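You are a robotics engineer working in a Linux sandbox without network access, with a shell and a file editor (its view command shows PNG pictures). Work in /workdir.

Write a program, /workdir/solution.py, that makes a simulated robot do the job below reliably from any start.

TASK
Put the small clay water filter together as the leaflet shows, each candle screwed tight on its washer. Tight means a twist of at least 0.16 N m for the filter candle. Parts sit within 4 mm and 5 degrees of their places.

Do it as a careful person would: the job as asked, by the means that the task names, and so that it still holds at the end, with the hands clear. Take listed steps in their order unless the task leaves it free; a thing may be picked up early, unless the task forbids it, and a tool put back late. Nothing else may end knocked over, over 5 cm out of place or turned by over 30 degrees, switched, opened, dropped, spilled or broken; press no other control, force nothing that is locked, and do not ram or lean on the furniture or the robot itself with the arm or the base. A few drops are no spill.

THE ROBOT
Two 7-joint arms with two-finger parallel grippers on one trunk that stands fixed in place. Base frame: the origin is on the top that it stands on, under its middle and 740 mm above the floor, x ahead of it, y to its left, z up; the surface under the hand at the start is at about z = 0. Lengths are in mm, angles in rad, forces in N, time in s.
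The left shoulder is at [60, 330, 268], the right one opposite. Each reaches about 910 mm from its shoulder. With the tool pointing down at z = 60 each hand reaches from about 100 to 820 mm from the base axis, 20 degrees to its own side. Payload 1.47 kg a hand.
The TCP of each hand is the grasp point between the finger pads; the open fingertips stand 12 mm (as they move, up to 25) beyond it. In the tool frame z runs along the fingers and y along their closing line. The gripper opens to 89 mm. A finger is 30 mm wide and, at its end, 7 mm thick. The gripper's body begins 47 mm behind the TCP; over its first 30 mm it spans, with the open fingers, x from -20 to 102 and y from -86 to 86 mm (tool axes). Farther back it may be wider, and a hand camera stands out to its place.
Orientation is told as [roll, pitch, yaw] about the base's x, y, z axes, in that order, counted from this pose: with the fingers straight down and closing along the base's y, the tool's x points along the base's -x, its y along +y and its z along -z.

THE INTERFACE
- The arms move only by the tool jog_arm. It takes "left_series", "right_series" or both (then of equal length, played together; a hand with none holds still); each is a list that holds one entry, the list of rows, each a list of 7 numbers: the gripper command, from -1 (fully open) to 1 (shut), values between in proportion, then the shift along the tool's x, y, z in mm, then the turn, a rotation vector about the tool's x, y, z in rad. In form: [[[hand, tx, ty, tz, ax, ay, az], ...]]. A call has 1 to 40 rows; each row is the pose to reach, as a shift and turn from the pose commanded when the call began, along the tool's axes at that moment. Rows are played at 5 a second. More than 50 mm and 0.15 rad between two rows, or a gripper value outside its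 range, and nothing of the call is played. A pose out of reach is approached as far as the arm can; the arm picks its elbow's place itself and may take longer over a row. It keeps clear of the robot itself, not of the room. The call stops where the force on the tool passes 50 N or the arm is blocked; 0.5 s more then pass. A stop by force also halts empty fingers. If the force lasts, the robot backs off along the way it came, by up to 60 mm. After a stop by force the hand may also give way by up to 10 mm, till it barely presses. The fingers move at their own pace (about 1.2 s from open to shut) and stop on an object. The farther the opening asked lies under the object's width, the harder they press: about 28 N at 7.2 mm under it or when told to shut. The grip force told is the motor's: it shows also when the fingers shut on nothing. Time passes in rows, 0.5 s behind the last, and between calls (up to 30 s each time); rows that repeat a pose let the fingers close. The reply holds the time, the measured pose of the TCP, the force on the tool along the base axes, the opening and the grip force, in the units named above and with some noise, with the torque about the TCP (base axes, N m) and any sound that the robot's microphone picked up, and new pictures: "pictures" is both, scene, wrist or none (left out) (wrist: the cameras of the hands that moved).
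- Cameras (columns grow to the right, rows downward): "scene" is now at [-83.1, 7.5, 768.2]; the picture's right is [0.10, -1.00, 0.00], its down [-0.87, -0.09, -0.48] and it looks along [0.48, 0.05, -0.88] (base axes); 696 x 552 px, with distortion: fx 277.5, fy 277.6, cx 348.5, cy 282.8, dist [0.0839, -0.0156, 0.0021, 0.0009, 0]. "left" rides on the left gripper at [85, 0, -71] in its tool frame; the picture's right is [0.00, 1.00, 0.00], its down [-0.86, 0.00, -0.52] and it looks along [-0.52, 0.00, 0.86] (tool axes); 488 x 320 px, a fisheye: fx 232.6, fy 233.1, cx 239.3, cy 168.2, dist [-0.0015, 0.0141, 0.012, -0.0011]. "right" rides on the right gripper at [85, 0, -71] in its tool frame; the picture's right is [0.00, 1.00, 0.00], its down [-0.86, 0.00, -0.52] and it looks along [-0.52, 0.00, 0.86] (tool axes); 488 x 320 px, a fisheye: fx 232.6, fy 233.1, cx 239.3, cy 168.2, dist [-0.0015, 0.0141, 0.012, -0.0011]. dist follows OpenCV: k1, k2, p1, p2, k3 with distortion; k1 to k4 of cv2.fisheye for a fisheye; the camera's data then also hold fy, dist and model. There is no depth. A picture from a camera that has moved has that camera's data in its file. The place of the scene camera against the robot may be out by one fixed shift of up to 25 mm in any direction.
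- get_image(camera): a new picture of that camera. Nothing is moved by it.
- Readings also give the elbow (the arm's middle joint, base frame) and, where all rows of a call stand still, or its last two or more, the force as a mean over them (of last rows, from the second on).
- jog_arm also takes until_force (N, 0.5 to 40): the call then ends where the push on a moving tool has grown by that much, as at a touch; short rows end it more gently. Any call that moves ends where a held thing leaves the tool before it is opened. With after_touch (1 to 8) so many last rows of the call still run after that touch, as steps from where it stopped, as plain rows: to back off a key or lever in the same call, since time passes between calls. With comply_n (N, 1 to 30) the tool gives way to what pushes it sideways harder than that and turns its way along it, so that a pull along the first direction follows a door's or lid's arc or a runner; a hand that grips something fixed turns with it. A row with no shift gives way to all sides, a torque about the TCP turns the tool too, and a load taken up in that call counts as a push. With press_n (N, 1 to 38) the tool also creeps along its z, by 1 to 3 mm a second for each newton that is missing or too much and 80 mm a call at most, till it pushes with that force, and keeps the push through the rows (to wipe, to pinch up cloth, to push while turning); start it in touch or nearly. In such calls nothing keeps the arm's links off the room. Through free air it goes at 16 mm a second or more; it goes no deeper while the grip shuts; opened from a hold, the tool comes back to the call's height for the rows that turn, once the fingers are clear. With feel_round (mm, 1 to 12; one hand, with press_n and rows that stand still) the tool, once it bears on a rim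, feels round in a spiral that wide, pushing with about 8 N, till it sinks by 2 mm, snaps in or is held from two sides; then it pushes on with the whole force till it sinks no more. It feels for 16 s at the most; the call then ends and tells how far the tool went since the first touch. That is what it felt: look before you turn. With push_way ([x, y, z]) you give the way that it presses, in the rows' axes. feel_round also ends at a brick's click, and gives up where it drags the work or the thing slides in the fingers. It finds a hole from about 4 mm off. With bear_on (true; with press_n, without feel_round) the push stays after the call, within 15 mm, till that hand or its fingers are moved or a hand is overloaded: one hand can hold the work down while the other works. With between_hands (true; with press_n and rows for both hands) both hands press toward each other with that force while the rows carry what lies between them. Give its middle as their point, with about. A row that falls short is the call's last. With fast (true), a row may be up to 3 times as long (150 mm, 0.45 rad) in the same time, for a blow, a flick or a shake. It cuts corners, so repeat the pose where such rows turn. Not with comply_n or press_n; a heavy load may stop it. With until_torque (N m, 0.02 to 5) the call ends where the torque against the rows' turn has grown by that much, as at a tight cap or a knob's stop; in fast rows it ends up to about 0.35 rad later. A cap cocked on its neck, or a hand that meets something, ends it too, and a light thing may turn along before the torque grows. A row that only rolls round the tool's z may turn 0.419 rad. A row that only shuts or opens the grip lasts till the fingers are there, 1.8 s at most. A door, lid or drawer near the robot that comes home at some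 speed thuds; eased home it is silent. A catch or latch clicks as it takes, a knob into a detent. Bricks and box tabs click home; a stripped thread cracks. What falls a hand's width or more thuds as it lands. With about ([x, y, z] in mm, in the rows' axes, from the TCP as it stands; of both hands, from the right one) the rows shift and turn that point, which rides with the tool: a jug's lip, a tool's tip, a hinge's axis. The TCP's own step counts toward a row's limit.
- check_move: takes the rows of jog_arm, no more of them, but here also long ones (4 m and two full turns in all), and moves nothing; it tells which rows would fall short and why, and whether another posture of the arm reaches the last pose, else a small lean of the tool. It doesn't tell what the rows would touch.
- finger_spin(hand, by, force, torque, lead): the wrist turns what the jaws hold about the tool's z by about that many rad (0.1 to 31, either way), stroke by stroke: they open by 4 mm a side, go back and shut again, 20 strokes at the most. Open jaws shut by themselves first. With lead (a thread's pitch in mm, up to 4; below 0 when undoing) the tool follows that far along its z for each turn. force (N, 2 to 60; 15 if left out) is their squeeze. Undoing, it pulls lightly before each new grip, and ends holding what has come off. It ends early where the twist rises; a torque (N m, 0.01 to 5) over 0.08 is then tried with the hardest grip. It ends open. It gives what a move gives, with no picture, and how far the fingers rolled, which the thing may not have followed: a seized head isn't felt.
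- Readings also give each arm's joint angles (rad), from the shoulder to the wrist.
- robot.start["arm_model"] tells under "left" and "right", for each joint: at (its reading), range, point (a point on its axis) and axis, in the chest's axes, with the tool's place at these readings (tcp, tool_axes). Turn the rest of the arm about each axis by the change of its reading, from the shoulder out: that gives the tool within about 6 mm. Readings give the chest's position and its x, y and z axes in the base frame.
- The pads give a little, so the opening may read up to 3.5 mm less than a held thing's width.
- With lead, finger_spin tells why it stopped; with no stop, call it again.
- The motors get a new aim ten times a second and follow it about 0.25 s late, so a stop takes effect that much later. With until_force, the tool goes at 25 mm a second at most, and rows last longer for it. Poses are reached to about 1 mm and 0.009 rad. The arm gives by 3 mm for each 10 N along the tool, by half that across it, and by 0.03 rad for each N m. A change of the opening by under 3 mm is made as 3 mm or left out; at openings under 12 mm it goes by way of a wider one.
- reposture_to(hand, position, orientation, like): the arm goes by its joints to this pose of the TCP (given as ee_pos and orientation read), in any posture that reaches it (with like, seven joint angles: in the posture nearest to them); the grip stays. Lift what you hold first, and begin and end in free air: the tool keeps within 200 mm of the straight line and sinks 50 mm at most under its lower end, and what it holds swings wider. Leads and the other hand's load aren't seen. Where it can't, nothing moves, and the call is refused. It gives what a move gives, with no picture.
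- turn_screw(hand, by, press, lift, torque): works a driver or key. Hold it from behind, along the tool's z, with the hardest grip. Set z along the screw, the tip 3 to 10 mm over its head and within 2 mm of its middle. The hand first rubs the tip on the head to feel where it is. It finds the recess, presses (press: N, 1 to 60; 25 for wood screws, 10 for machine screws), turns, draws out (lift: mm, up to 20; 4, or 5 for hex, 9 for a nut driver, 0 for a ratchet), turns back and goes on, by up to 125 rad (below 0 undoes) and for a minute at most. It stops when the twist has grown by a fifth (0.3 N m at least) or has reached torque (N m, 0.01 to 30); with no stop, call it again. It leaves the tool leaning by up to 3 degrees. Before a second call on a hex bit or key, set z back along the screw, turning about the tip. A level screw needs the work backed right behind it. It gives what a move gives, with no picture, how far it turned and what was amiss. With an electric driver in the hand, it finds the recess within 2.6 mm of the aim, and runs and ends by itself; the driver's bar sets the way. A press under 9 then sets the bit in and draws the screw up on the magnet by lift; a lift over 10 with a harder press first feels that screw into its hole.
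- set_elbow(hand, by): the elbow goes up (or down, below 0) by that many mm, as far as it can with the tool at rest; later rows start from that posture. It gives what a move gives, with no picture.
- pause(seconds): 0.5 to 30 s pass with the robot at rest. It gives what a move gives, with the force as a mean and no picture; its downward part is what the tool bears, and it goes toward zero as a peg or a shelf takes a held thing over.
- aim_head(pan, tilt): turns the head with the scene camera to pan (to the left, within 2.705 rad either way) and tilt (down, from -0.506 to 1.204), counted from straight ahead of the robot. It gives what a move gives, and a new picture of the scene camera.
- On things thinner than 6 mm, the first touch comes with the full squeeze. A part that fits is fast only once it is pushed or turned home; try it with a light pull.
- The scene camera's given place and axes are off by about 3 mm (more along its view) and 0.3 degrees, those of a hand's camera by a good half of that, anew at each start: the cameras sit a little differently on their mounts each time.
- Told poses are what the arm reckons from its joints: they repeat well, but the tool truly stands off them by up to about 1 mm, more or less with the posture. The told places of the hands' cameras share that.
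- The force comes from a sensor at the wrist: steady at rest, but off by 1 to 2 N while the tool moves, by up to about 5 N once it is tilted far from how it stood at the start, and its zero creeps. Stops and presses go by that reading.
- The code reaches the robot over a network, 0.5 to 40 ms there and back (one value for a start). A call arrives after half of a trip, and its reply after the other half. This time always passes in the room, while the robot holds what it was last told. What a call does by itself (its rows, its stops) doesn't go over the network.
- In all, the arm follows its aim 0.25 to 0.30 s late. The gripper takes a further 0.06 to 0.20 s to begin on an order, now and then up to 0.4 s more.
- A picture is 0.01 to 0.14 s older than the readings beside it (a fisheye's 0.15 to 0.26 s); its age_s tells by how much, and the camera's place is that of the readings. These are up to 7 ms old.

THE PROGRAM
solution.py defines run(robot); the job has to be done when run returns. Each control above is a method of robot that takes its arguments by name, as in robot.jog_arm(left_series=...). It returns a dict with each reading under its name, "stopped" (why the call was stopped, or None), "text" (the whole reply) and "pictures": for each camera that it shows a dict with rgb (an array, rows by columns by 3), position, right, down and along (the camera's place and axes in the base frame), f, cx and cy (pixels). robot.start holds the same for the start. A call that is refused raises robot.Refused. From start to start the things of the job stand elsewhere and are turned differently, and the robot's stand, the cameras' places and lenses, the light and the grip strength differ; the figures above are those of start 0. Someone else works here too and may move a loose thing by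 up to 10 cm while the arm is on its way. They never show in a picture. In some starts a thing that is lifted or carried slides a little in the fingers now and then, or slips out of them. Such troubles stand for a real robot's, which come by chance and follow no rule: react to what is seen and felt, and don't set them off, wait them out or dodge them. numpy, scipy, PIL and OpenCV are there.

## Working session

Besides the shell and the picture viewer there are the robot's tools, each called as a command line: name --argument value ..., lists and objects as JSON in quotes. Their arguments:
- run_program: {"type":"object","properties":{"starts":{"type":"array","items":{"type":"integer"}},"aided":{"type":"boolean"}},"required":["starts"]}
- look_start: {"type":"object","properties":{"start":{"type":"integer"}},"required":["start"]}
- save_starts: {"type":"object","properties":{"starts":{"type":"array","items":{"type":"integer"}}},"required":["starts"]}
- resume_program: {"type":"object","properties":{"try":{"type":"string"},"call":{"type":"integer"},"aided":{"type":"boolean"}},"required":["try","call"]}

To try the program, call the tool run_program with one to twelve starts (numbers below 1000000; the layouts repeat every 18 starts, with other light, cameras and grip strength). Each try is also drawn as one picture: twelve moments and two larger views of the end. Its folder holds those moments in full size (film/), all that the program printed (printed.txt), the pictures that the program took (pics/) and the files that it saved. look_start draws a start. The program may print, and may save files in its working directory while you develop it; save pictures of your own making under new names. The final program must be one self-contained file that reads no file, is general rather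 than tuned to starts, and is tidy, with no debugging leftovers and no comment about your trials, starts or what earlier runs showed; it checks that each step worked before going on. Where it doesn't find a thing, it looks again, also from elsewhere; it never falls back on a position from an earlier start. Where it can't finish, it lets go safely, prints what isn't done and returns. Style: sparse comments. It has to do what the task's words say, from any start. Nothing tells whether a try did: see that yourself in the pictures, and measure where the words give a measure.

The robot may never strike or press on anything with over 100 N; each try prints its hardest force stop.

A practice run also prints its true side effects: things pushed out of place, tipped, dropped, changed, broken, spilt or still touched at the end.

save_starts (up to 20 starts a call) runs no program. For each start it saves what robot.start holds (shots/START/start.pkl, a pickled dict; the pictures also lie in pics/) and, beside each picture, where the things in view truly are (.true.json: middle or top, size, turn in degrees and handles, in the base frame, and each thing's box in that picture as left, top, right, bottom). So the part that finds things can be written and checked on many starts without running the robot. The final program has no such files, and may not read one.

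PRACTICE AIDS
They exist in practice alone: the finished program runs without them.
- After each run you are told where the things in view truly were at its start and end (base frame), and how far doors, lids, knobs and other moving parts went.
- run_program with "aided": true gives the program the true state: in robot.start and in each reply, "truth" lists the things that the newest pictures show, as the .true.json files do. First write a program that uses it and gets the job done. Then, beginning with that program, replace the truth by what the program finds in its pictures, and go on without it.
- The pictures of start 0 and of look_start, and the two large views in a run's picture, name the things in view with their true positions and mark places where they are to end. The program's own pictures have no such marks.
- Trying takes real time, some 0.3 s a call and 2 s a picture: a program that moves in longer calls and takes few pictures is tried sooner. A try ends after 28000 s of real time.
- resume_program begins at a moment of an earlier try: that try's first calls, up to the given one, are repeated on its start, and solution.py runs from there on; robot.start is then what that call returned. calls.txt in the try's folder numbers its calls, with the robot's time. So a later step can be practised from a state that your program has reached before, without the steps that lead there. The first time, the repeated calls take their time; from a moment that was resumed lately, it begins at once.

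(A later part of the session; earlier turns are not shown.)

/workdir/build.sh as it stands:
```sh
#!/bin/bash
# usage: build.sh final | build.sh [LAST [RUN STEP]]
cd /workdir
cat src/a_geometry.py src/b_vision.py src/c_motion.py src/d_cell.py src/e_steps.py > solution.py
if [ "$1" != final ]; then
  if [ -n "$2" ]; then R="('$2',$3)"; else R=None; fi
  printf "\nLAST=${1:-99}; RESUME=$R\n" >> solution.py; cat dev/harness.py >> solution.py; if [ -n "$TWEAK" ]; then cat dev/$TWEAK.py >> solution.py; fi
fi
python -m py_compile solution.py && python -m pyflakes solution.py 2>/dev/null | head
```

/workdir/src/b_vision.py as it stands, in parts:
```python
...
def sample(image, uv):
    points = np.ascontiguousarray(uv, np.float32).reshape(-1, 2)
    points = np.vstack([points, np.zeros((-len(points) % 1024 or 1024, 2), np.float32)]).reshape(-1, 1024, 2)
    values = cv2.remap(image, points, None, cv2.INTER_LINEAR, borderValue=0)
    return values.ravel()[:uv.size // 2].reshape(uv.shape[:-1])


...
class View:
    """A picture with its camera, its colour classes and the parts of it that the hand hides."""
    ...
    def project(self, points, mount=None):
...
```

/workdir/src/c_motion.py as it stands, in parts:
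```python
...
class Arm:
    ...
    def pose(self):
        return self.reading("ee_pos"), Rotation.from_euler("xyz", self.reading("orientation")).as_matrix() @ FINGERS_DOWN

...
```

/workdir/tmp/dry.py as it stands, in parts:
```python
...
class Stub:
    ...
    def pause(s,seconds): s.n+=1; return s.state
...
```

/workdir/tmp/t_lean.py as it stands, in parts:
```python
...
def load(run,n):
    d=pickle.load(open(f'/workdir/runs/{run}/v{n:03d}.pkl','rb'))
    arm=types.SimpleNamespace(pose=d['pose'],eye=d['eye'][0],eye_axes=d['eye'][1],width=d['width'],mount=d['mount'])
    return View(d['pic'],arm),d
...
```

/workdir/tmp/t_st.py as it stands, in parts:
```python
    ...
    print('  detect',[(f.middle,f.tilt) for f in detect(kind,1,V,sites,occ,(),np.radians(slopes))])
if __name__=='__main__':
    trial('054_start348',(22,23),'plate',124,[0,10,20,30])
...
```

```bash
cd /workdir && python tmp/inside.py 059; cp tmp/v.png tmp/v_inside.png; for r in 417 421; do echo $r; tail -62 runs/059_start$r/calls.txt | tr '\n' ';' | sed 's/ s / /g'; echo; ls runs/059_start$r/pics | grep png | tail -14 | tr '\n' ' '; echo; done; cat tmp/raw.py
```

```text
417
529 909.3 get_image;530 910.5 jog_arm;531 911.9 jog_arm;532 916.5 jog_arm;533 919.4 jog_arm;534 920.6 jog_arm;535 921.9 jog_arm;536 925.0 reposture_to;537 926.0 pause;538 926.1 get_image;539 930.6 reposture_to;540 931.6 pause;541 931.6 get_image;542 933.5 jog_arm;543 935.0 reposture_to;544 937.2 reposture_to;545 938.2 pause;546 938.2 get_image;547 940.4 reposture_to;548 941.4 pause;549 941.4 get_image;550 943.3 jog_arm;551 945.9 jog_arm;552 947.5 jog_arm;553 949.1 jog_arm;554 950.2 jog_arm;555 951.6 reposture_to;556 952.7 pause;557 952.7 get_image;558 956.7 reposture_to;559 957.7 pause;560 957.7 get_image;561 959.9 reposture_to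;562 960.9 pause;563 960.9 get_image;564 962.4 reposture_to;565 963.4 pause;566 963.5 get_image;567 964.6 jog_arm;568 967.2 jog_arm;569 968.5 jog_arm;570 969.8 jog_arm;571 971.9 reposture_to;572 973.6 reposture_to;573 975.4 reposture_to;574 976.4 pause;575 976.4 get_image;576 978.5 reposture_to;577 979.5 pause;578 979.5 get_image;579 982.6 jog_arm;580 984.9 jog_arm;581 986.1 jog_arm;582 987.5 jog_arm;583 989.2 reposture_to;584 990.2 pause;585 990.2 get_image;586 992.7 reposture_to;587 993.7 pause;588 993.7 get_image;589 995.9 reposture_to;590 997.3 reposture_to;
579_left.png 582_left.png 592_left.png 595_left.png 600_left.png 603_left.png 611_left.png 614_left.png 618_left.png 621_left.png 630_left.png 633_left.png 640_left.png 643_left.png 
421
490 806.6 jog_arm;491 808.0 jog_arm;492 812.5 jog_arm;493 815.2 jog_arm;494 817.1 jog_arm;495 818.4 jog_arm;496 820.2 reposture_to;497 821.2 pause;498 821.2 get_image;499 825.4 reposture_to;500 826.4 pause;501 826.4 get_image;502 828.5 jog_arm;503 830.2 reposture_to;504 831.6 reposture_to;505 832.6 pause;506 832.6 get_image;507 833.9 reposture_to;508 834.9 pause;509 834.9 get_image;510 836.7 jog_arm;511 839.2 jog_arm;512 840.7 jog_arm;513 842.2 jog_arm;514 844.1 jog_arm;515 845.3 reposture_to;516 846.3 pause;517 846.3 get_image;518 850.2 reposture_to;519 851.2 pause;520 851.2 get_image;521 852.6 reposture_to;522 853.6 pause;523 853.6 get_image;524 855.1 reposture_to;525 856.1 pause;526 856.1 get_image;527 857.0 jog_arm;528 859.5 jog_arm;529 860.8 jog_arm;530 862.0 jog_arm;531 864.1 reposture_to;532 865.4 reposture_to;533 866.8 reposture_to;534 867.8 pause;535 867.8 get_image;536 869.8 reposture_to;537 870.8 pause;538 870.8 get_image;539 873.8 jog_arm;540 875.1 jog_arm;541 877.5 jog_arm;542 878.6 jog_arm;543 879.9 jog_arm;544 881.5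 reposture_to;545 882.5 pause;546 882.5 get_image;547 884.9 reposture_to;548 885.9 pause;549 885.9 get_image;550 888.6 reposture_to;551 890.1 reposture_to;
540_left.png 543_left.png 554_left.png 557_left.png 562_left.png 565_left.png 573_left.png 576_left.png 579_left.png 583_left.png 592_left.png 595_left.png 603_left.png 606_left.png 
import sys,pickle,cv2,numpy as np
sys.path.insert(0,'/workdir/tmp')
from lib import sheet
ims=[cv2.resize(pickle.load(open(f'/workdir/runs/{sys.argv[1]}/v{int(n):03d}.pkl','rb'))['pic']['rgb'][...,::-1],None,fx=float(sys.argv[2]),fy=float(sys.argv[2])) for n in sys.argv[4:]]
sheet(ims,int(sys.argv[3]))
```

View /workdir/tmp/v_inside.png

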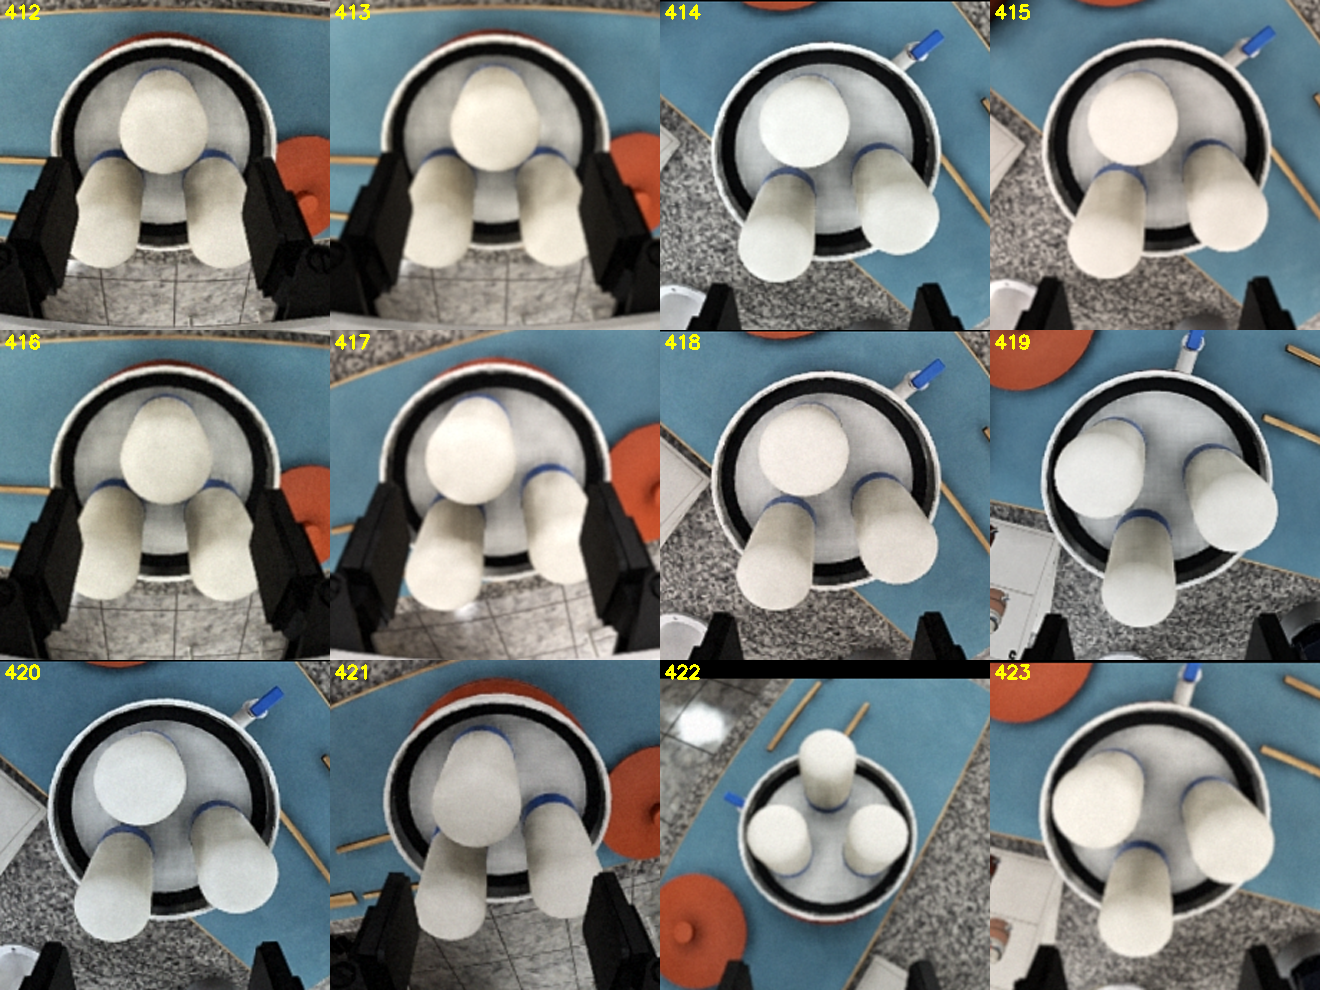

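```bash
cd /workdir && python - <<'E'
from PIL import Image
import numpy as np
rows=[]
for r,ns in (('417',(600,603,611,621)),('421',(562,565,573,583))):
    rows.append(np.hstack([np.array(Image.open(f'runs/059_start{r}/pics/{n}_left.png').convert('RGB').resize((366,240))) for n in ns]))
Image.fromarray(np.vstack(rows)).save('tmp/v.png')
E
cat > solution.py <<'E'
def run(robot):
    s = robot.start
    print({k: s[k] for k in s if k.startswith("left_") and k[5:] in ("ee_pos","orientation","gripper_width","grasp_force","contact_force")}, s["stopped"])
    r = robot.pause(seconds=1.0)
    print({k: r[k] for k in r if k.startswith("left_") and k[5:] in ("ee_pos","gripper_width","grasp_force","contact_force")})
E
```

```text
(no output)
```

View /workdir/tmp/v.png

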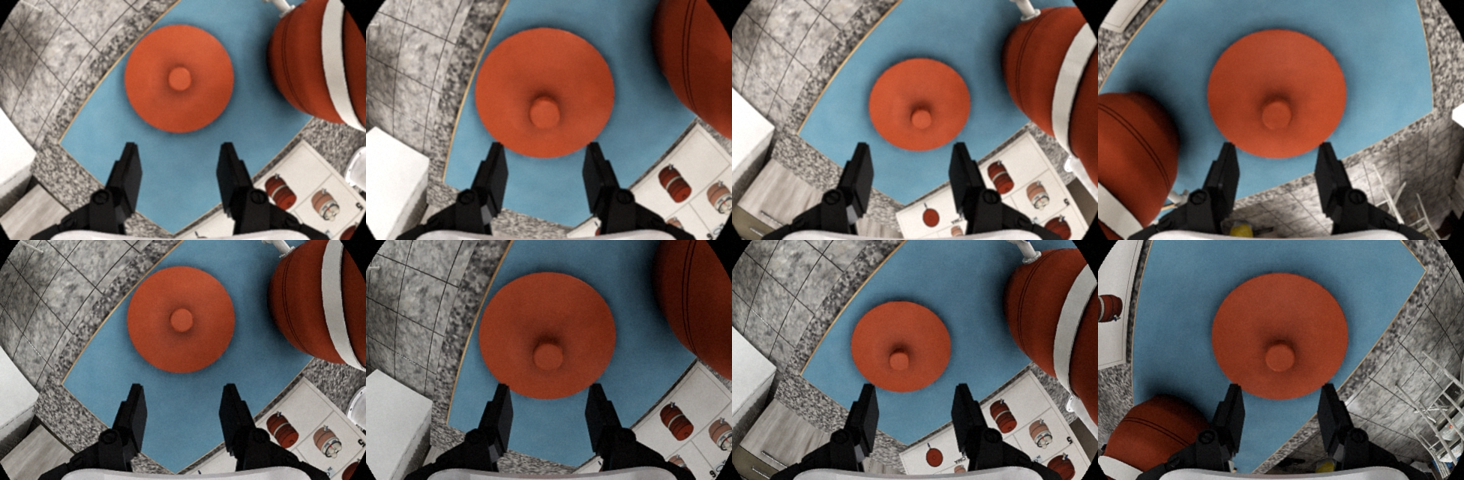

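resume_program --try "059_start417" --call 552

```text
start 417: the program ran to its end; ended at 949 s after 1 calls; force stops 0; side effects: none; picture: runs/060_start417/film.png
truly, at the start (base frame, mm): candle plate middle [117.0, -145.0, 27.0], turned 45.0 degrees; rubber washer middle [197.0, -327.0, 21.0], turned 45.0 degrees; rubber washer middle [236.0, -287.0, 21.0], turned 45.0 degrees; rubber washer middle [276.0, -247.0, 21.0], turned 45.0 degrees; sealing ring middle [325.0, -134.0, 23.0], turned 45.0 degrees; upper clay pot middle [598.0, 336.0, 71.0], turned 45.0 degrees; clay lid middle [587.0, 127.0, 35.0], turned 45.0 degrees; filter candle middle [748.0, 309.0, 34.0], turned -122.0 degrees; filter candle middle [707.0, 207.0, 34.0], turned 69.0 degrees; filter candle middle [480.0, 203.0, 34.0], turned -36.0 degrees; lower clay pot middle [393.0, 59.0, 85.0], turned 45.0 degrees; filter board middle [407.0, 46.0, 10.0], turned 45.0 degrees; filter leaflet middle [414.0, 448.0, 133.0], turned 44.0 degrees
truly, at the end (base frame, mm): candle plate middle [371.0, 82.0, 164.0], turned -74.0 degrees; rubber washer middle [342.0, 111.0, 163.0], turned 85.0 degrees; rubber washer middle [411.0, 93.0, 163.0], turned 69.0 degrees; rubber washer middle [361.0, 41.0, 163.0], turned 70.0 degrees; sealing ring middle [373.0, 81.0, 164.0], turned 135.0 degrees; upper clay pot middle [371.0, 82.0, 225.0], turned 44.0 degrees; clay lid middle [571.0, 181.0, 35.0], turned 46.0 degrees; filter candle middle [361.0, 41.0, 210.0], turned 90.0 degrees; filter candle middle [341.0, 111.0, 210.0], turned -84.0 degrees; filter candle middle [412.0, 93.0, 210.0], turned 179.0 degrees; filter board middle [407.0, 46.0, 10.0], turned 45.0 degrees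; lower clay pot middle [393.0, 60.0, 85.0], turned 44.0 degrees; filter leaflet middle [414.0, 448.0, 133.0], turned 44.0 degrees
{'left_ee_pos': [586.6, 126.7, 64.1], 'left_orientation': [0.0, 0.002, 1.309], 'left_contact_force': [0.3, 0.0, -0.1], 'left_gripper_width': 0.0, 'left_grasp_force': 16.9} None
{'left_ee_pos': [586.6, 126.8, 64.1], 'left_contact_force': [0.3, 0.1, 0.0], 'left_gripper_width': 0.0, 'left_grasp_force': 17.3}
```

```bash
cd /workdir && ./build.sh final; cmp solution.py tmp/final_058.py && echo same
```

```text
same
```

run_program --starts '[424,425,426,427,428,429,430,431,432,433,434,435]' --aided false

```text
start 424: the program ran to its end; ended at 1061 s after 612 calls; force stops 0; side effects: none; picture: runs/061_start424/film.png
truly, at the start (base frame, mm): candle plate middle [375.0, -174.0, 27.0], turned 70.0 degrees; rubber washer middle [620.0, -242.0, 21.0], turned 90.0 degrees; rubber washer middle [620.0, -186.0, 21.0], turned 90.0 degrees; rubber washer middle [620.0, -130.0, 21.0], turned 90.0 degrees; sealing ring middle [575.0, -15.0, 23.0], turned 90.0 degrees; upper clay pot middle [435.0, 510.0, 71.0], turned 90.0 degrees; clay lid middle [575.0, 355.0, 35.0], turned 90.0 degrees; filter candle middle [648.0, 518.0, 34.0], turned -129.0 degrees; filter candle middle [557.0, 650.0, 27.0], turned 9.0 degrees; filter candle middle [432.0, 329.0, 34.0], turned 23.0 degrees; lower clay pot middle [486.0, 170.0, 85.0], turned 90.0 degrees; filter leaflet middle [222.0, 481.0, 133.0], turned 91.0 degrees; filter board middle [505.0, 170.0, 10.0], turned 90.0 degrees
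truly, at the end (base frame, mm): candle plate middle [455.0, 169.0, 164.0], turned 90.0 degrees; upper clay pot middle [455.0, 168.0, 225.0], turned 46.0 degrees; clay lid middle [456.0, 169.0, 299.0], turned 105.0 degrees; filter leaflet middle [222.0, 481.0, 133.0], turned 91.0 degrees
The filter is put together.

start 425: the program ran to its end; ended at 954 s after 571 calls; force stops 0; side effects: none; picture: runs/061_start425/film.png
truly, at the start (base frame, mm): candle plate middle [117.0, -145.0, 27.0], turned 45.0 degrees; rubber washer middle [197.0, -327.0, 21.0], turned 45.0 degrees; rubber washer middle [236.0, -287.0, 21.0], turned 45.0 degrees; rubber washer middle [276.0, -247.0, 21.0], turned 45.0 degrees; sealing ring middle [325.0, -134.0, 23.0], turned 45.0 degrees; upper clay pot middle [598.0, 336.0, 71.0], turned 45.0 degrees; clay lid middle [587.0, 127.0, 35.0], turned 45.0 degrees; filter candle middle [818.0, 237.0, 34.0], turned -85.0 degrees; filter candle middle [766.0, 359.0, 22.0], turned 31.0 degrees; filter candle middle [431.0, 226.0, 34.0], turned -146.0 degrees; lower clay pot middle [393.0, 59.0, 85.0], turned 45.0 degrees; filter leaflet middle [413.0, 446.0, 133.0], turned 44.0 degrees; filter board middle [407.0, 46.0, 10.0], turned 45.0 degrees
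truly, at the end (base frame, mm): candle plate middle [371.0, 81.0, 164.0], turned -75.0 degrees; sealing ring middle [372.0, 83.0, 164.0], turned 75.0 degrees; upper clay pot middle [370.0, 81.0, 225.0], turned 61.0 degrees; clay lid middle [371.0, 80.0, 299.0], turned 75.0 degrees; filter leaflet middle [413.0, 446.0, 133.0], turned 44.0 degrees
The filter is put together.

start 426: the program ran to its end; ended at 1007 s after 594 calls; force stops 0; side effects: none; picture: runs/061_start426/film.png
truly, at the start (base frame, mm): candle plate middle [117.0, -145.0, 27.0], turned 45.0 degrees; rubber washer middle [197.0, -327.0, 21.0], turned 45.0 degrees; rubber washer middle [236.0, -287.0, 21.0], turned 45.0 degrees; rubber washer middle [276.0, -247.0, 21.0], turned 45.0 degrees; sealing ring middle [325.0, -134.0, 23.0], turned 45.0 degrees; upper clay pot middle [664.0, 333.0, 71.0], turned -124.0 degrees; clay lid middle [587.0, 127.0, 35.0], turned 45.0 degrees; filter candle middle [806.0, 217.0, 34.0], turned 21.0 degrees; filter candle middle [738.0, 154.0, 34.0], turned 18.0 degrees; filter candle middle [434.0, 212.0, 34.0], turned -36.0 degrees; filter leaflet middle [441.0, 478.0, 133.0], turned 45.0 degrees; yellow t-shirt middle [324.0, 660.0, 32.0], its own corners (two of the hem, then the upper outer ends) [[383.0, 607.0, 1.0], [326.0, 653.0, 1.0], [358.0, 765.0, 1.0], [308.0, 567.0, 1.0]], the middle of its top edge [280.0, 736.0, 5.0], 20% lying open
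truly, at the end (base frame, mm): candle plate middle [372.0, 82.0, 164.0], turned -75.0 degrees; upper clay pot middle [372.0, 81.0, 225.0], turned 41.0 degrees; clay lid middle [372.0, 81.0, 299.0], turned 75.0 degrees; filter leaflet middle [441.0, 478.0, 133.0], turned 45.0 degrees
The filter is put together.

start 427: the program ran to its end; ended at 999 s after 592 calls; force stops 0; side effects: none; picture: runs/061_start427/film.png
truly, at the start (base frame, mm): candle plate middle [435.0, -170.0, 27.0], turned 90.0 degrees; rubber washer middle [620.0, -242.0, 21.0], turned 90.0 degrees; rubber washer middle [620.0, -186.0, 21.0], turned 90.0 degrees; rubber washer middle [620.0, -130.0, 21.0], turned 90.0 degrees; sealing ring middle [575.0, -15.0, 23.0], turned 90.0 degrees; upper clay pot middle [435.0, 510.0, 71.0], turned 90.0 degrees; clay lid middle [575.0, 355.0, 35.0], turned 90.0 degrees; filter candle middle [596.0, 601.0, 34.0], turned -53.0 degrees; filter candle middle [529.0, 637.0, 28.0], turned 176.0 degrees; filter candle middle [411.0, 304.0, 34.0], turned 14.0 degrees; lower clay pot middle [486.0, 170.0, 85.0], turned 90.0 degrees; filter leaflet middle [224.0, 455.0, 133.0], turned 89.0 degrees; filter board middle [505.0, 170.0, 10.0], turned 90.0 degrees
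truly, at the end (base frame, mm): candle plate middle [454.0, 169.0, 164.0], turned 91.0 degrees; upper clay pot middle [455.0, 169.0, 225.0], turned 30.0 degrees; clay lid middle [455.0, 169.0, 299.0], turned 105.0 degrees; filter leaflet middle [224.0, 455.0, 133.0], turned 89.0 degrees
The filter is put together.

start 428: the program ran to its end; ended at 1100 s after 625 calls; force stops 0; side effects: none; picture: runs/061_start428/film.png
truly, at the start (base frame, mm): candle plate middle [435.0, -170.0, 27.0], turned 90.0 degrees; rubber washer middle [620.0, -242.0, 21.0], turned 90.0 degrees; rubber washer middle [620.0, -186.0, 21.0], turned 90.0 degrees; rubber washer middle [620.0, -130.0, 21.0], turned 90.0 degrees; sealing ring middle [575.0, -15.0, 23.0], turned 90.0 degrees; upper clay pot middle [474.0, 562.0, 71.0], turned 160.0 degrees; clay lid middle [575.0, 355.0, 35.0], turned 90.0 degrees; filter candle middle [641.0, 742.0, 22.0], turned -74.0 degrees; filter candle middle [660.0, 478.0, 34.0], turned 179.0 degrees; filter candle middle [425.0, 383.0, 34.0], turned 144.0 degrees; lower clay pot middle [486.0, 170.0, 85.0], turned 90.0 degrees; filter leaflet middle [223.0, 445.0, 133.0], turned 89.0 degrees; filter board middle [505.0, 170.0, 10.0], turned 90.0 degrees
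truly, at the end (base frame, mm): candle plate middle [455.0, 169.0, 164.0], turned 90.0 degrees; upper clay pot middle [456.0, 170.0, 225.0], turned -35.0 degrees; clay lid middle [457.0, 170.0, 299.0], turned 105.0 degrees; filter leaflet middle [223.0, 445.0, 133.0], turned 90.0 degrees
The filter is put together.

start 429: the program ran to its end; ended at 3726 s after 2498 calls; force stops 0; side effects: filter candle0 broken; picture: runs/061_start429/film.png
truly, at the start (base frame, mm): candle plate middle [117.0, -145.0, 27.0], turned 45.0 degrees; rubber washer middle [197.0, -327.0, 21.0], turned 45.0 degrees; rubber washer middle [236.0, -287.0, 21.0], turned 45.0 degrees; rubber washer middle [276.0, -247.0, 21.0], turned 45.0 degrees; sealing ring middle [325.0, -134.0, 23.0], turned 45.0 degrees; upper clay pot middle [598.0, 336.0, 71.0], turned 45.0 degrees; clay lid middle [587.0, 127.0, 35.0], turned 45.0 degrees; filter candle middle [803.0, 256.0, 34.0], turned -169.0 degrees; filter candle middle [703.0, 258.0, 34.0], turned 132.0 degrees; filter candle middle [429.0, 217.0, 34.0], turned 131.0 degrees; lower clay pot middle [393.0, 59.0, 85.0], turned 45.0 degrees; filter leaflet middle [428.0, 466.0, 133.0], turned 45.0 degrees; filter board middle [407.0, 46.0, 10.0], turned 45.0 degrees
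truly, at the end (base frame, mm): candle plate middle [372.0, 84.0, 164.0], turned -47.0 degrees; rubber washer middle [331.0, 95.0, 163.0], turned 115.0 degrees; sealing ring middle [325.0, -134.0, 23.0], turned 45.0 degrees; upper clay pot middle [577.0, 323.0, 71.0], turned 45.0 degrees; clay lid middle [587.0, 127.0, 35.0], turned 45.0 degrees; filter candle middle [1349.0, -10226.0, -60776.0], turned -43.0 degrees; filter candle middle [403.0, 113.0, 210.0], turned -179.0 degrees; filter candle middle [381.0, 43.0, 210.0], turned -157.0 degrees; filter leaflet middle [428.0, 466.0, 133.0], turned 45.0 degrees
the candle slipped out of the hand; trying again
can't find the candle; trying again
can't find the candle; trying again
can't find the candle; trying again
the candle isn't where it was; trying again
can't find the candle; trying again
can't find the candle; trying again
can't find the candle; trying again
can't find the candle; trying again
can't find the candle; trying again
can't find the candle; trying again
can't find the candle; trying again
can't find the candle; trying again
can't find the candle; trying again
can't find the candle; trying again
Stopped: can't find the candle. Not done: candle 3, centring the plate, the sealing ring, the upper pot, the lid.

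start 430: the program ran to its end; ended at 1090 s after 631 calls; force stops 0; side effects: none; picture: runs/061_start430/film.png
truly, at the start (base frame, mm): candle plate middle [385.0, -161.0, 27.0], turned -7.0 degrees; rubber washer middle [620.0, -242.0, 21.0], turned 90.0 degrees; rubber washer middle [620.0, -186.0, 21.0], turned 90.0 degrees; rubber washer middle [620.0, -130.0, 21.0], turned 90.0 degrees; sealing ring middle [575.0, -15.0, 23.0], turned 90.0 degrees; upper clay pot middle [435.0, 510.0, 71.0], turned 90.0 degrees; clay lid middle [575.0, 355.0, 35.0], turned 90.0 degrees; filter candle middle [628.0, 665.0, 22.0], turned -143.0 degrees; filter candle middle [569.0, 572.0, 34.0], turned -123.0 degrees; filter candle middle [423.0, 328.0, 34.0], turned -1.0 degrees; lower clay pot middle [486.0, 170.0, 85.0], turned 90.0 degrees; filter board middle [505.0, 170.0, 10.0], turned 90.0 degrees; filter leaflet middle [230.0, 460.0, 133.0], turned 90.0 degrees
truly, at the end (base frame, mm): candle plate middle [456.0, 170.0, 164.0], turned -29.0 degrees; upper clay pot middle [454.0, 171.0, 225.0], turned -137.0 degrees; clay lid middle [455.0, 170.0, 299.0], turned 105.0 degrees; filter leaflet middle [230.0, 460.0, 133.0], turned 90.0 degrees
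The filter is put together.

start 431: the program ran to its end; ended at 1018 s after 606 calls; force stops 0; side effects: none; picture: runs/061_start431/film.png
truly, at the start (base frame, mm): candle plate middle [435.0, -170.0, 27.0], turned 90.0 degrees; rubber washer middle [620.0, -242.0, 21.0], turned 90.0 degrees; rubber washer middle [620.0, -186.0, 21.0], turned 90.0 degrees; rubber washer middle [620.0, -130.0, 21.0], turned 90.0 degrees; sealing ring middle [575.0, -15.0, 23.0], turned 90.0 degrees; upper clay pot middle [435.0, 510.0, 71.0], turned 90.0 degrees; clay lid middle [575.0, 355.0, 35.0], turned 90.0 degrees; filter candle middle [640.0, 565.0, 34.0], turned -136.0 degrees; filter candle middle [567.0, 608.0, 34.0], turned -49.0 degrees; filter candle middle [411.0, 314.0, 34.0], turned -31.0 degrees; filter leaflet middle [221.0, 441.0, 133.0], turned 91.0 degrees; lower clay pot middle [486.0, 170.0, 85.0], turned 90.0 degrees
truly, at the end (base frame, mm): candle plate middle [455.0, 169.0, 164.0], turned 90.0 degrees; upper clay pot middle [455.0, 169.0, 225.0], turned 0.0 degrees; clay lid middle [456.0, 170.0, 299.0], turned 60.0 degrees; filter leaflet middle [221.0, 441.0, 133.0], turned 91.0 degrees
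The filter is put together.

start 432: the program ran to its end; ended at 945 s after 559 calls; force stops 0; side effects: none; picture: runs/061_start432/film.png
truly, at the start (base frame, mm): candle plate middle [117.0, -145.0, 27.0], turned 45.0 degrees; rubber washer middle [197.0, -327.0, 21.0], turned 45.0 degrees; rubber washer middle [236.0, -287.0, 21.0], turned 45.0 degrees; rubber washer middle [276.0, -247.0, 21.0], turned 45.0 degrees; sealing ring middle [325.0, -134.0, 23.0], turned 45.0 degrees; upper clay pot middle [597.0, 336.0, 71.0], turned 45.0 degrees; clay lid middle [587.0, 127.0, 35.0], turned 45.0 degrees; filter candle middle [771.0, 226.0, 34.0], turned 167.0 degrees; filter candle middle [714.0, 191.0, 58.0], turned 45.0 degrees; filter candle middle [434.0, 265.0, 34.0], turned 45.0 degrees; lower clay pot middle [393.0, 59.0, 85.0], turned 45.0 degrees; filter board middle [407.0, 46.0, 10.0], turned 45.0 degrees
truly, at the end (base frame, mm): candle plate middle [372.0, 82.0, 164.0], turned -75.0 degrees; upper clay pot middle [372.0, 82.0, 225.0], turned 0.0 degrees; clay lid middle [372.0, 82.0, 299.0], turned 75.0 degrees; filter leaflet middle [435.0, 484.0, 133.0], turned 44.0 degrees
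the hand met something on its way to the upper pot; trying again
The filter is put together.

start 433: the program ran to its end; ended at 957 s after 562 calls; force stops 0; side effects: none; picture: runs/061_start433/film.png
truly, at the start (base frame, mm): candle plate middle [117.0, -145.0, 27.0], turned 45.0 degrees; rubber washer middle [197.0, -327.0, 21.0], turned 45.0 degrees; rubber washer middle [236.0, -287.0, 21.0], turned 45.0 degrees; rubber washer middle [276.0, -247.0, 21.0], turned 45.0 degrees; sealing ring middle [325.0, -134.0, 23.0], turned 45.0 degrees; upper clay pot middle [598.0, 336.0, 71.0], turned 45.0 degrees; clay lid middle [587.0, 127.0, 35.0], turned 45.0 degrees; filter candle middle [740.0, 291.0, 34.0], turned -76.0 degrees; filter candle middle [835.0, 286.0, 22.0], turned 50.0 degrees; filter candle middle [240.0, 22.0, 34.0], turned -107.0 degrees; lower clay pot middle [393.0, 59.0, 85.0], turned 45.0 degrees; filter board middle [407.0, 46.0, 10.0], turned 45.0 degrees; filter leaflet middle [421.0, 469.0, 133.0], turned 45.0 degrees
truly, at the end (base frame, mm): candle plate middle [371.0, 81.0, 164.0], turned -74.0 degrees; upper clay pot middle [371.0, 82.0, 225.0], turned 15.0 degrees; clay lid middle [371.0, 81.0, 299.0], turned 75.0 degrees; filter leaflet middle [421.0, 469.0, 133.0], turned 45.0 degrees
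The filter is put together.

start 434: the program ran to its end; ended at 1508 s after 952 calls; force stops 0; side effects: none; picture: runs/061_start434/film.png
truly, at the start (base frame, mm): candle plate middle [435.0, -170.0, 27.0], turned 90.0 degrees; rubber washer middle [620.0, -242.0, 21.0], turned 90.0 degrees; rubber washer middle [620.0, -186.0, 21.0], turned 90.0 degrees; rubber washer middle [620.0, -130.0, 21.0], turned 90.0 degrees; sealing ring middle [575.0, -15.0, 23.0], turned 90.0 degrees; upper clay pot middle [485.0, 578.0, 71.0], turned -95.0 degrees; clay lid middle [575.0, 355.0, 35.0], turned 90.0 degrees; filter candle middle [615.0, 570.0, 58.0], turned 90.0 degrees; filter candle middle [653.0, 654.0, 27.0], turned 166.0 degrees; filter candle middle [273.0, 212.0, 23.0], turned 160.0 degrees; lower clay pot middle [486.0, 170.0, 85.0], turned 90.0 degrees; filter board middle [505.0, 170.0, 10.0], turned 90.0 degrees; filter leaflet middle [230.0, 460.0, 133.0], turned 90.0 degrees
truly, at the end (base frame, mm): candle plate middle [455.0, 171.0, 164.0], turned 90.0 degrees; upper clay pot middle [456.0, 171.0, 225.0], turned 175.0 degrees; clay lid middle [455.0, 170.0, 299.0], turned 90.0 degrees; filter leaflet middle [230.0, 460.0, 133.0], turned 90.0 degrees
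can't find the candle; trying again
can't find the candle; trying again
the candle isn't where it was; trying again
The filter is put together.

start 435: the program ran to its end; ended at 1041 s after 615 calls; force stops 0; side effects: none; picture: runs/061_start435/film.png
truly, at the start (base frame, mm): candle plate middle [117.0, -145.0, 27.0], turned 45.0 degrees; rubber washer middle [197.0, -327.0, 21.0], turned 45.0 degrees; rubber washer middle [236.0, -287.0, 21.0], turned 45.0 degrees; rubber washer middle [276.0, -247.0, 21.0], turned 45.0 degrees; sealing ring middle [325.0, -134.0, 23.0], turned 45.0 degrees; upper clay pot middle [598.0, 336.0, 71.0], turned 45.0 degrees; clay lid middle [587.0, 127.0, 35.0], turned 45.0 degrees; filter candle middle [748.0, 309.0, 34.0], turned -122.0 degrees; filter candle middle [707.0, 207.0, 34.0], turned 69.0 degrees; filter candle middle [480.0, 203.0, 34.0], turned -36.0 degrees; filter leaflet middle [414.0, 448.0, 133.0], turned 44.0 degrees; yellow t-shirt middle [324.0, 660.0, 32.0], its own corners (two of the hem, then the upper outer ends) [[383.0, 607.0, 1.0], [326.0, 653.0, 1.0], [358.0, 765.0, 1.0], [308.0, 567.0, 1.0]], the middle of its top edge [280.0, 736.0, 5.0], 20% lying open
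truly, at the end (base frame, mm): candle plate middle [372.0, 81.0, 164.0], turned -75.0 degrees; upper clay pot middle [371.0, 81.0, 225.0], turned 12.0 degrees; clay lid middle [372.0, 81.0, 299.0], turned -45.0 degrees; filter leaflet middle [414.0, 448.0, 133.0], turned 44.0 degrees
the washer slipped out of the hand; trying again
the grasp missed the washer; trying again
The filter is put together.
```

```bash
cd /workdir && python - <<'E'
import glob,json,re
for r,lo,hi in (('429',0,460),('434',0,420)):
    calls=[l.split() for l in open(f'runs/061_start{r}/calls.txt')]
    gi=[c for c in calls if c[3] in('get_image',)]
    pics=sorted(glob.glob(f'runs/061_start{r}/pics/*.json'),key=lambda f:int(f.split('/')[-1].split('_')[0]))
    print(r,len(gi),len(pics))
    pics=pics[len(pics)-len(gi):]
    out=[]
    for c,p in zip(gi,pics):
        if 140<int(c[0])<hi:
            j=json.load(open(p)); import numpy as np
            e=np.array(j['position']); a=np.array(j['along']); t=e+a*(30-e[2])/a[2] if a[2]<-0.2 else e*0
            out.append(f"{c[0]}:{p.split('/')[-1][:-5]}@{e[0]:.0f},{e[1]:.0f},{e[2]:.0f}")
    print(' '.join(out))
E
```

```text
429 620 623
143:170_right@114,-1,352 149:176_left@117,-8,352 152:180_left@261,134,352 155:183_left@404,277,352 158:186_left@546,421,352 161:189_left@687,562,352 165:194_right@297,-464,412 168:197_right@440,-322,412 171:200_right@579,-179,412 174:204_right@721,-37,412 180:210_left@723,-41,414 183:214_left@829,101,411 186:217_left@839,243,378 195:227_right@-102,-63,412 203:236_left@54,101,411 206:239_left@184,210,412 209:243_left@327,354,412 212:246_left@469,498,412 215:249_left@610,640,412 219:254_right@91,-264,442 222:257_right@232,-123,442 225:260_right@374,20,443 229:264_left@382,13,442 232:267_left@525,156,443 235:271_left@667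,300,442 238:274_left@769,441,441 242:278_right@214,-388,352 245:282_right@357,-248,352 248:285_right@500,-107,352 251:288_right@643,37,351 256:293_left@644,36,353 259:296_left@786,180,352 262:300_left@897,321,351 268:306_right@2,-144,351 272:310_right@114,-1,352 278:317_left@117,-8,352 281:320_left@260,134,351 284:323_left@405,277,352 287:326_left@546,420,352 290:329_left@687,561,351 294:334_right@298,-465,412 297:337_right@439,-322,412 300:340_right@580,-178,412 303:343_right@721,-37,413 309:349_left@722,-42,412 312:353_left@829,102,411 315:356_left@839,243,378 325:368_right@-103,-62,412 333:376_left@54,102,411 336:379_left@183,210,412 339:382_left@327,354,413 342:386_left@468,499,412 345:389_left@610,640,412 349:393_right@90,-264,442 352:396_right@232,-124,442 355:399_right@373,21,442 359:403_left@382,13,442 362:407_left@524,155,442 365:410_left@667,299,442 368:413_left@770,442,441 372:417_right@213,-389,352 375:420_right@356,-247,352 378:423_right@500,-106,352 381:426_right@643,37,352 386:432_left@644,37,352 389:435_left@786,179,352 392:438_left@896,321,351 397:443_right@2,-143,351 401:447_right@113,-1,352 406:453_left@116,-8,352 409:456_left@261,135,352 412:459_left@404,278,353 415:462_left@546,420,352 418:465_left@687,562,352 422:469_right@297,-465,412 425:472_right@439,-322,412 428:476_right@580,-178,412 431:479_right@721,-37,412 437:485_left@723,-41,412 440:488_left@828,102,411 443:491_left@839,243,378 452:501_right@-103,-62,412
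434 190 193
144:170_right@794,-269,412 147:173_right@793,-64,412 153:180_left@761,-51,411 156:183_left@792,128,412 159:186_left@792,328,412 162:190_left@793,531,412 165:193_left@700,681,399 169:198_right@234,-263,412 172:201_right@227,-61,412 178:207_left@231,127,412 181:211_left@234,332,412 184:214_left@228,538,413 187:217_left@277,645,400 192:223_right@439,58,271 195:226_right@403,-114,255 198:229_right@507,-275,442 201:233_right@510,-74,442 205:237_left@512,130,443 208:240_left@513,333,443 211:243_left@512,535,442 214:247_left@507,701,442 218:251_right@682,-268,352 221:254_right@681,-66,353 226:260_left@681,-70,353 229:263_left@682,133,352 232:266_left@682,336,352 235:269_left@680,538,352 238:272_left@664,711,352 243:278_right@342,-265,352 246:281_right@340,-63,352 250:285_left@339,128,352 253:288_left@342,330,352 256:292_left@339,537,353 259:295_left@349,711,352 264:300_right@793,-268,412 267:303_right@793,-64,412 273:310_left@761,-52,412 276:313_left@792,130,413 279:316_left@793,331,413 282:319_left@794,533,413 285:322_left@699,682,399 289:327_right@232,-264,412 292:330_right@227,-61,412 297:335_left@230,128,412 300:338_left@233,333,412 303:341_left@227,539,412 306:345_left@314,683,400 310:349_right@514,-268,442 313:352_right@513,-64,442 317:356_left@512,130,442 320:359_left@514,332,442 323:363_left@513,535,442 326:366_left@507,699,442 331:371_right@439,-167,282 334:374_right@408,-56,197 342:383_right@533,46,304 345:386_right@368,248,304 354:396_right@278,169,346 357:399_right@528,47,376 361:403_right@622,-135,328 364:406_right@621,-215,180 373:416_right@523,135,346 376:419_right@555,93,312 403:447_right@549,102,307 406:450_right@497,149,348 410:455_right@623,-193,328 413:458_right@621,-271,180 416:461_right@621,-271,188
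```

```bash
cd /workdir && cat > tmp/plist.py <<'E'
import glob,json,sys,numpy as np
r,lo,hi=sys.argv[1],int(sys.argv[2]),int(sys.argv[3])
calls=[l.split() for l in open(f'runs/{r}/calls.txt')]
gi=[c for c in calls if c[3]=='get_image']
pics=sorted(glob.glob(f'runs/{r}/pics/*.json'),key=lambda f:int(f.split('/')[-1].split('_')[0]))
pics=pics[len(pics)-len(gi):]
m={c[0]:p for c,p in zip(gi,pics)}
out=[]
for c in calls[lo:hi]:
    if c[0] in m:
        p=m[c[0]]; e=json.load(open(p))['position']; out.append(f"[{c[0]}:{p.split('/')[-1][:-5]}@{e[0]:.0f},{e[1]:.0f},{e[2]:.0f}]")
    elif c[3]=='jog_arm': out.append('j')
    elif c[3]=='reposture_to': out.append('r')
print(''.join(out))
E
python tmp/plist.py 061_start429 40 125; python tmp/plist.py 061_start434 40 125
```

```text
[41:050_right@200,-68,258]r[44:053_right@173,-204,314]rrr[49:060_left@589,125,287]r[52:063_left@574,242,262]r[55:067_left@528,78,320]r[58:071_left@657,34,262]r[61:074_left@523,71,318]jr[65:079_left@804,248,281]r[68:083_left@798,182,200]jjjjrr[76:093_left@598,-48,259]r[79:096_left@693,46,259]r[82:100_left@638,17,363]r[85:103_left@635,219,294]rrr[90:110_right@90,-264,442]r[93:113_right@232,-124,442]r[96:116_right@374,20,442]rr[100:121_left@382,13,442]r[103:124_left@524,155,442]r[106:128_left@667,299,442]r[109:131_left@770,441,441]rr[113:136_right@213,-388,352]r[116:139_right@357,-248,352]r[119:143_right@500,-106,352]r[122:146_right@643,36,352]rrr
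r[43:052_left@517,456,263]r[46:055_left@542,287,322]r[49:059_left@679,298,264]r[52:062_left@541,278,319]jr[56:067_left@653,654,278]r[59:071_left@668,705,193]jjjjrrr[68:082_left@455,-2,190]jjjjrrrr[78:094_right@514,-267,442]r[81:098_right@514,-66,442]rr[85:103_left@512,128,442]r[88:106_left@513,332,442]r[91:109_left@513,535,442]r[94:113_left@507,700,441]rr[98:118_right@683,-267,352]r[101:121_right@682,-66,352]rrr[106:127_left@683,-68,352]r[109:130_left@682,134,353]r[112:134_left@681,334,353]r[115:137_left@680,536,352]r[118:140_left@664,710,352]rrr[123:146_right@342,-265,352]r
```

```bash
cd /workdir && cat > tmp/ps.py <<'E'
import sys,glob,cv2,numpy as np
r,sc,cols=sys.argv[1],float(sys.argv[2]),int(sys.argv[3])
ims=[]
for n in sys.argv[4:]:
    rr=r
    if '/' in n: rr,n=n.split('/')
    f=glob.glob(f'runs/{rr}/pics/{int(n):03d}_*.png')[0]; im=cv2.resize(cv2.imread(f),(int(488*sc),int(320*sc)),interpolation=cv2.INTER_AREA); cv2.putText(im,n,(3,15),0,0.5,(0,255,255),1); ims.append(im)
while len(ims)%cols: ims.append(ims[0]*0)
cv2.imwrite('tmp/v.png',np.vstack([np.hstack(ims[i:i+cols]) for i in range(0,len(ims),cols)]))
E
python tmp/ps.py 061_start429 0.85 3 79 83 93 96 100 103 061_start434/67 061_start434/71 061_start434/82; sed -n 66,77p runs/061_start429/calls.txt | tr '\n' ';'; sed -n 57,78p runs/061_start434/calls.txt | tr '\n' ';'
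```

```text
66 97.6 s reposture_to;67 98.6 s pause;68 98.6 s get_image;69 99.9 s jog_arm;70 102.5 s jog_arm;71 104.4 s jog_arm;72 105.6 s jog_arm;73 107.5 s reposture_to;74 109.1 s reposture_to;75 110.1 s pause;76 110.1 s get_image;77 114.3 s reposture_to;57 92.0 s reposture_to;58 93.0 s pause;59 93.1 s get_image;60 94.5 s jog_arm;61 97.1 s jog_arm;62 99.1 s jog_arm;63 100.3 s jog_arm;64 102.1 s reposture_to;65 104.0 s reposture_to;66 105.1 s reposture_to;67 106.1 s pause;68 106.2 s get_image;69 107.3 s jog_arm;70 113.6 s jog_arm;71 114.8 s jog_arm;72 116.4 s jog_arm;73 117.6 s reposture_to;74 119.9 s reposture_to;75 121.6 s reposture_to;76 123.4 s reposture_to;77 124.4 s pause;78 124.4 s get_image;
```

View /workdir/tmp/v.png

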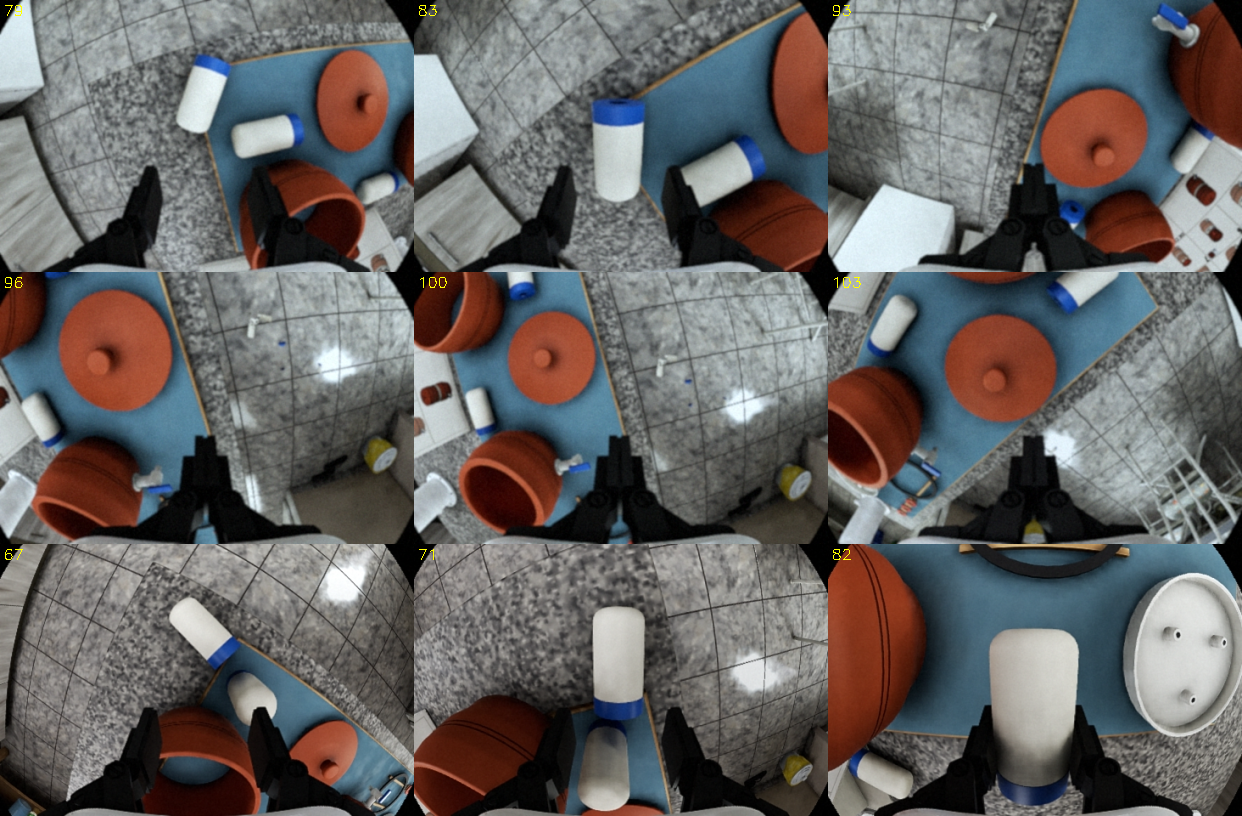

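```bash
cd /workdir && cat > tmp/d434.py <<'E'
import sys,glob,json,numpy as np,cv2
from PIL import Image
import importlib.util
spec=importlib.util.spec_from_file_location('s','/workdir/solution.py'); S=importlib.util.module_from_spec(spec); spec.loader.exec_module(S)
def views(run,ns):
    out=[]
    for f in sorted(glob.glob(f'runs/{run}/pics/*.json')):
        n=int(f.split('/')[-1].split('_')[0])
        if n in ns and 'scene' not in f:
            j=json.load(open(f)); j['rgb']=np.array(Image.open(f[:-5]+'.png').convert('RGB')); v=S.View(j); v.n=n
            v.open[195:,120:370]=0; v.open[-15:]=0
            out.append(v)
    return out
if __name__=='__main__':
    c=np.array([273,212,23.])
    vs=views('061_start434',range(1,300))
    tiles=[]
    for v in vs:
        u=v.project(c[None])[0]
        if np.linalg.norm(v.pose[0]-c)<520 and S.sample(v.open,u[None])[0]>0.9:
            u=u.astype(int); im=cv2.copyMakeBorder(v.rgb.clip(0,255).astype(np.uint8),60,60,60,60,0)[u[1]+10:u[1]+110,u[0]+10:u[0]+110]
            im=cv2.resize(im,(200,200),interpolation=cv2.INTER_CUBIC); cv2.putText(im,str(v.n),(3,15),0,0.5,(255,255,0),1); tiles.append(im)
    while len(tiles)%7: tiles.append(tiles[0]*0)
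    Image.fromarray(np.vstack([np.hstack(tiles[i:i+7]) for i in range(0,min(21,len(tiles)),7)])).save('tmp/v.png')
E
python tmp/d434.py; grep -l "candle slipped" runs/*/printed.txt | cut -d/ -f2 | tr '\n' ' '
```

```text
034_start2 035_start2 040_start43 041_start122 041_start125 042_start122 043_start118 043_start122 045_start310 046_start304 046_start308 046_start320 047_start307 047_start313 053_start122 053_start320 053_start338 054_start356 057_start357 058_start404 061_start429 
```

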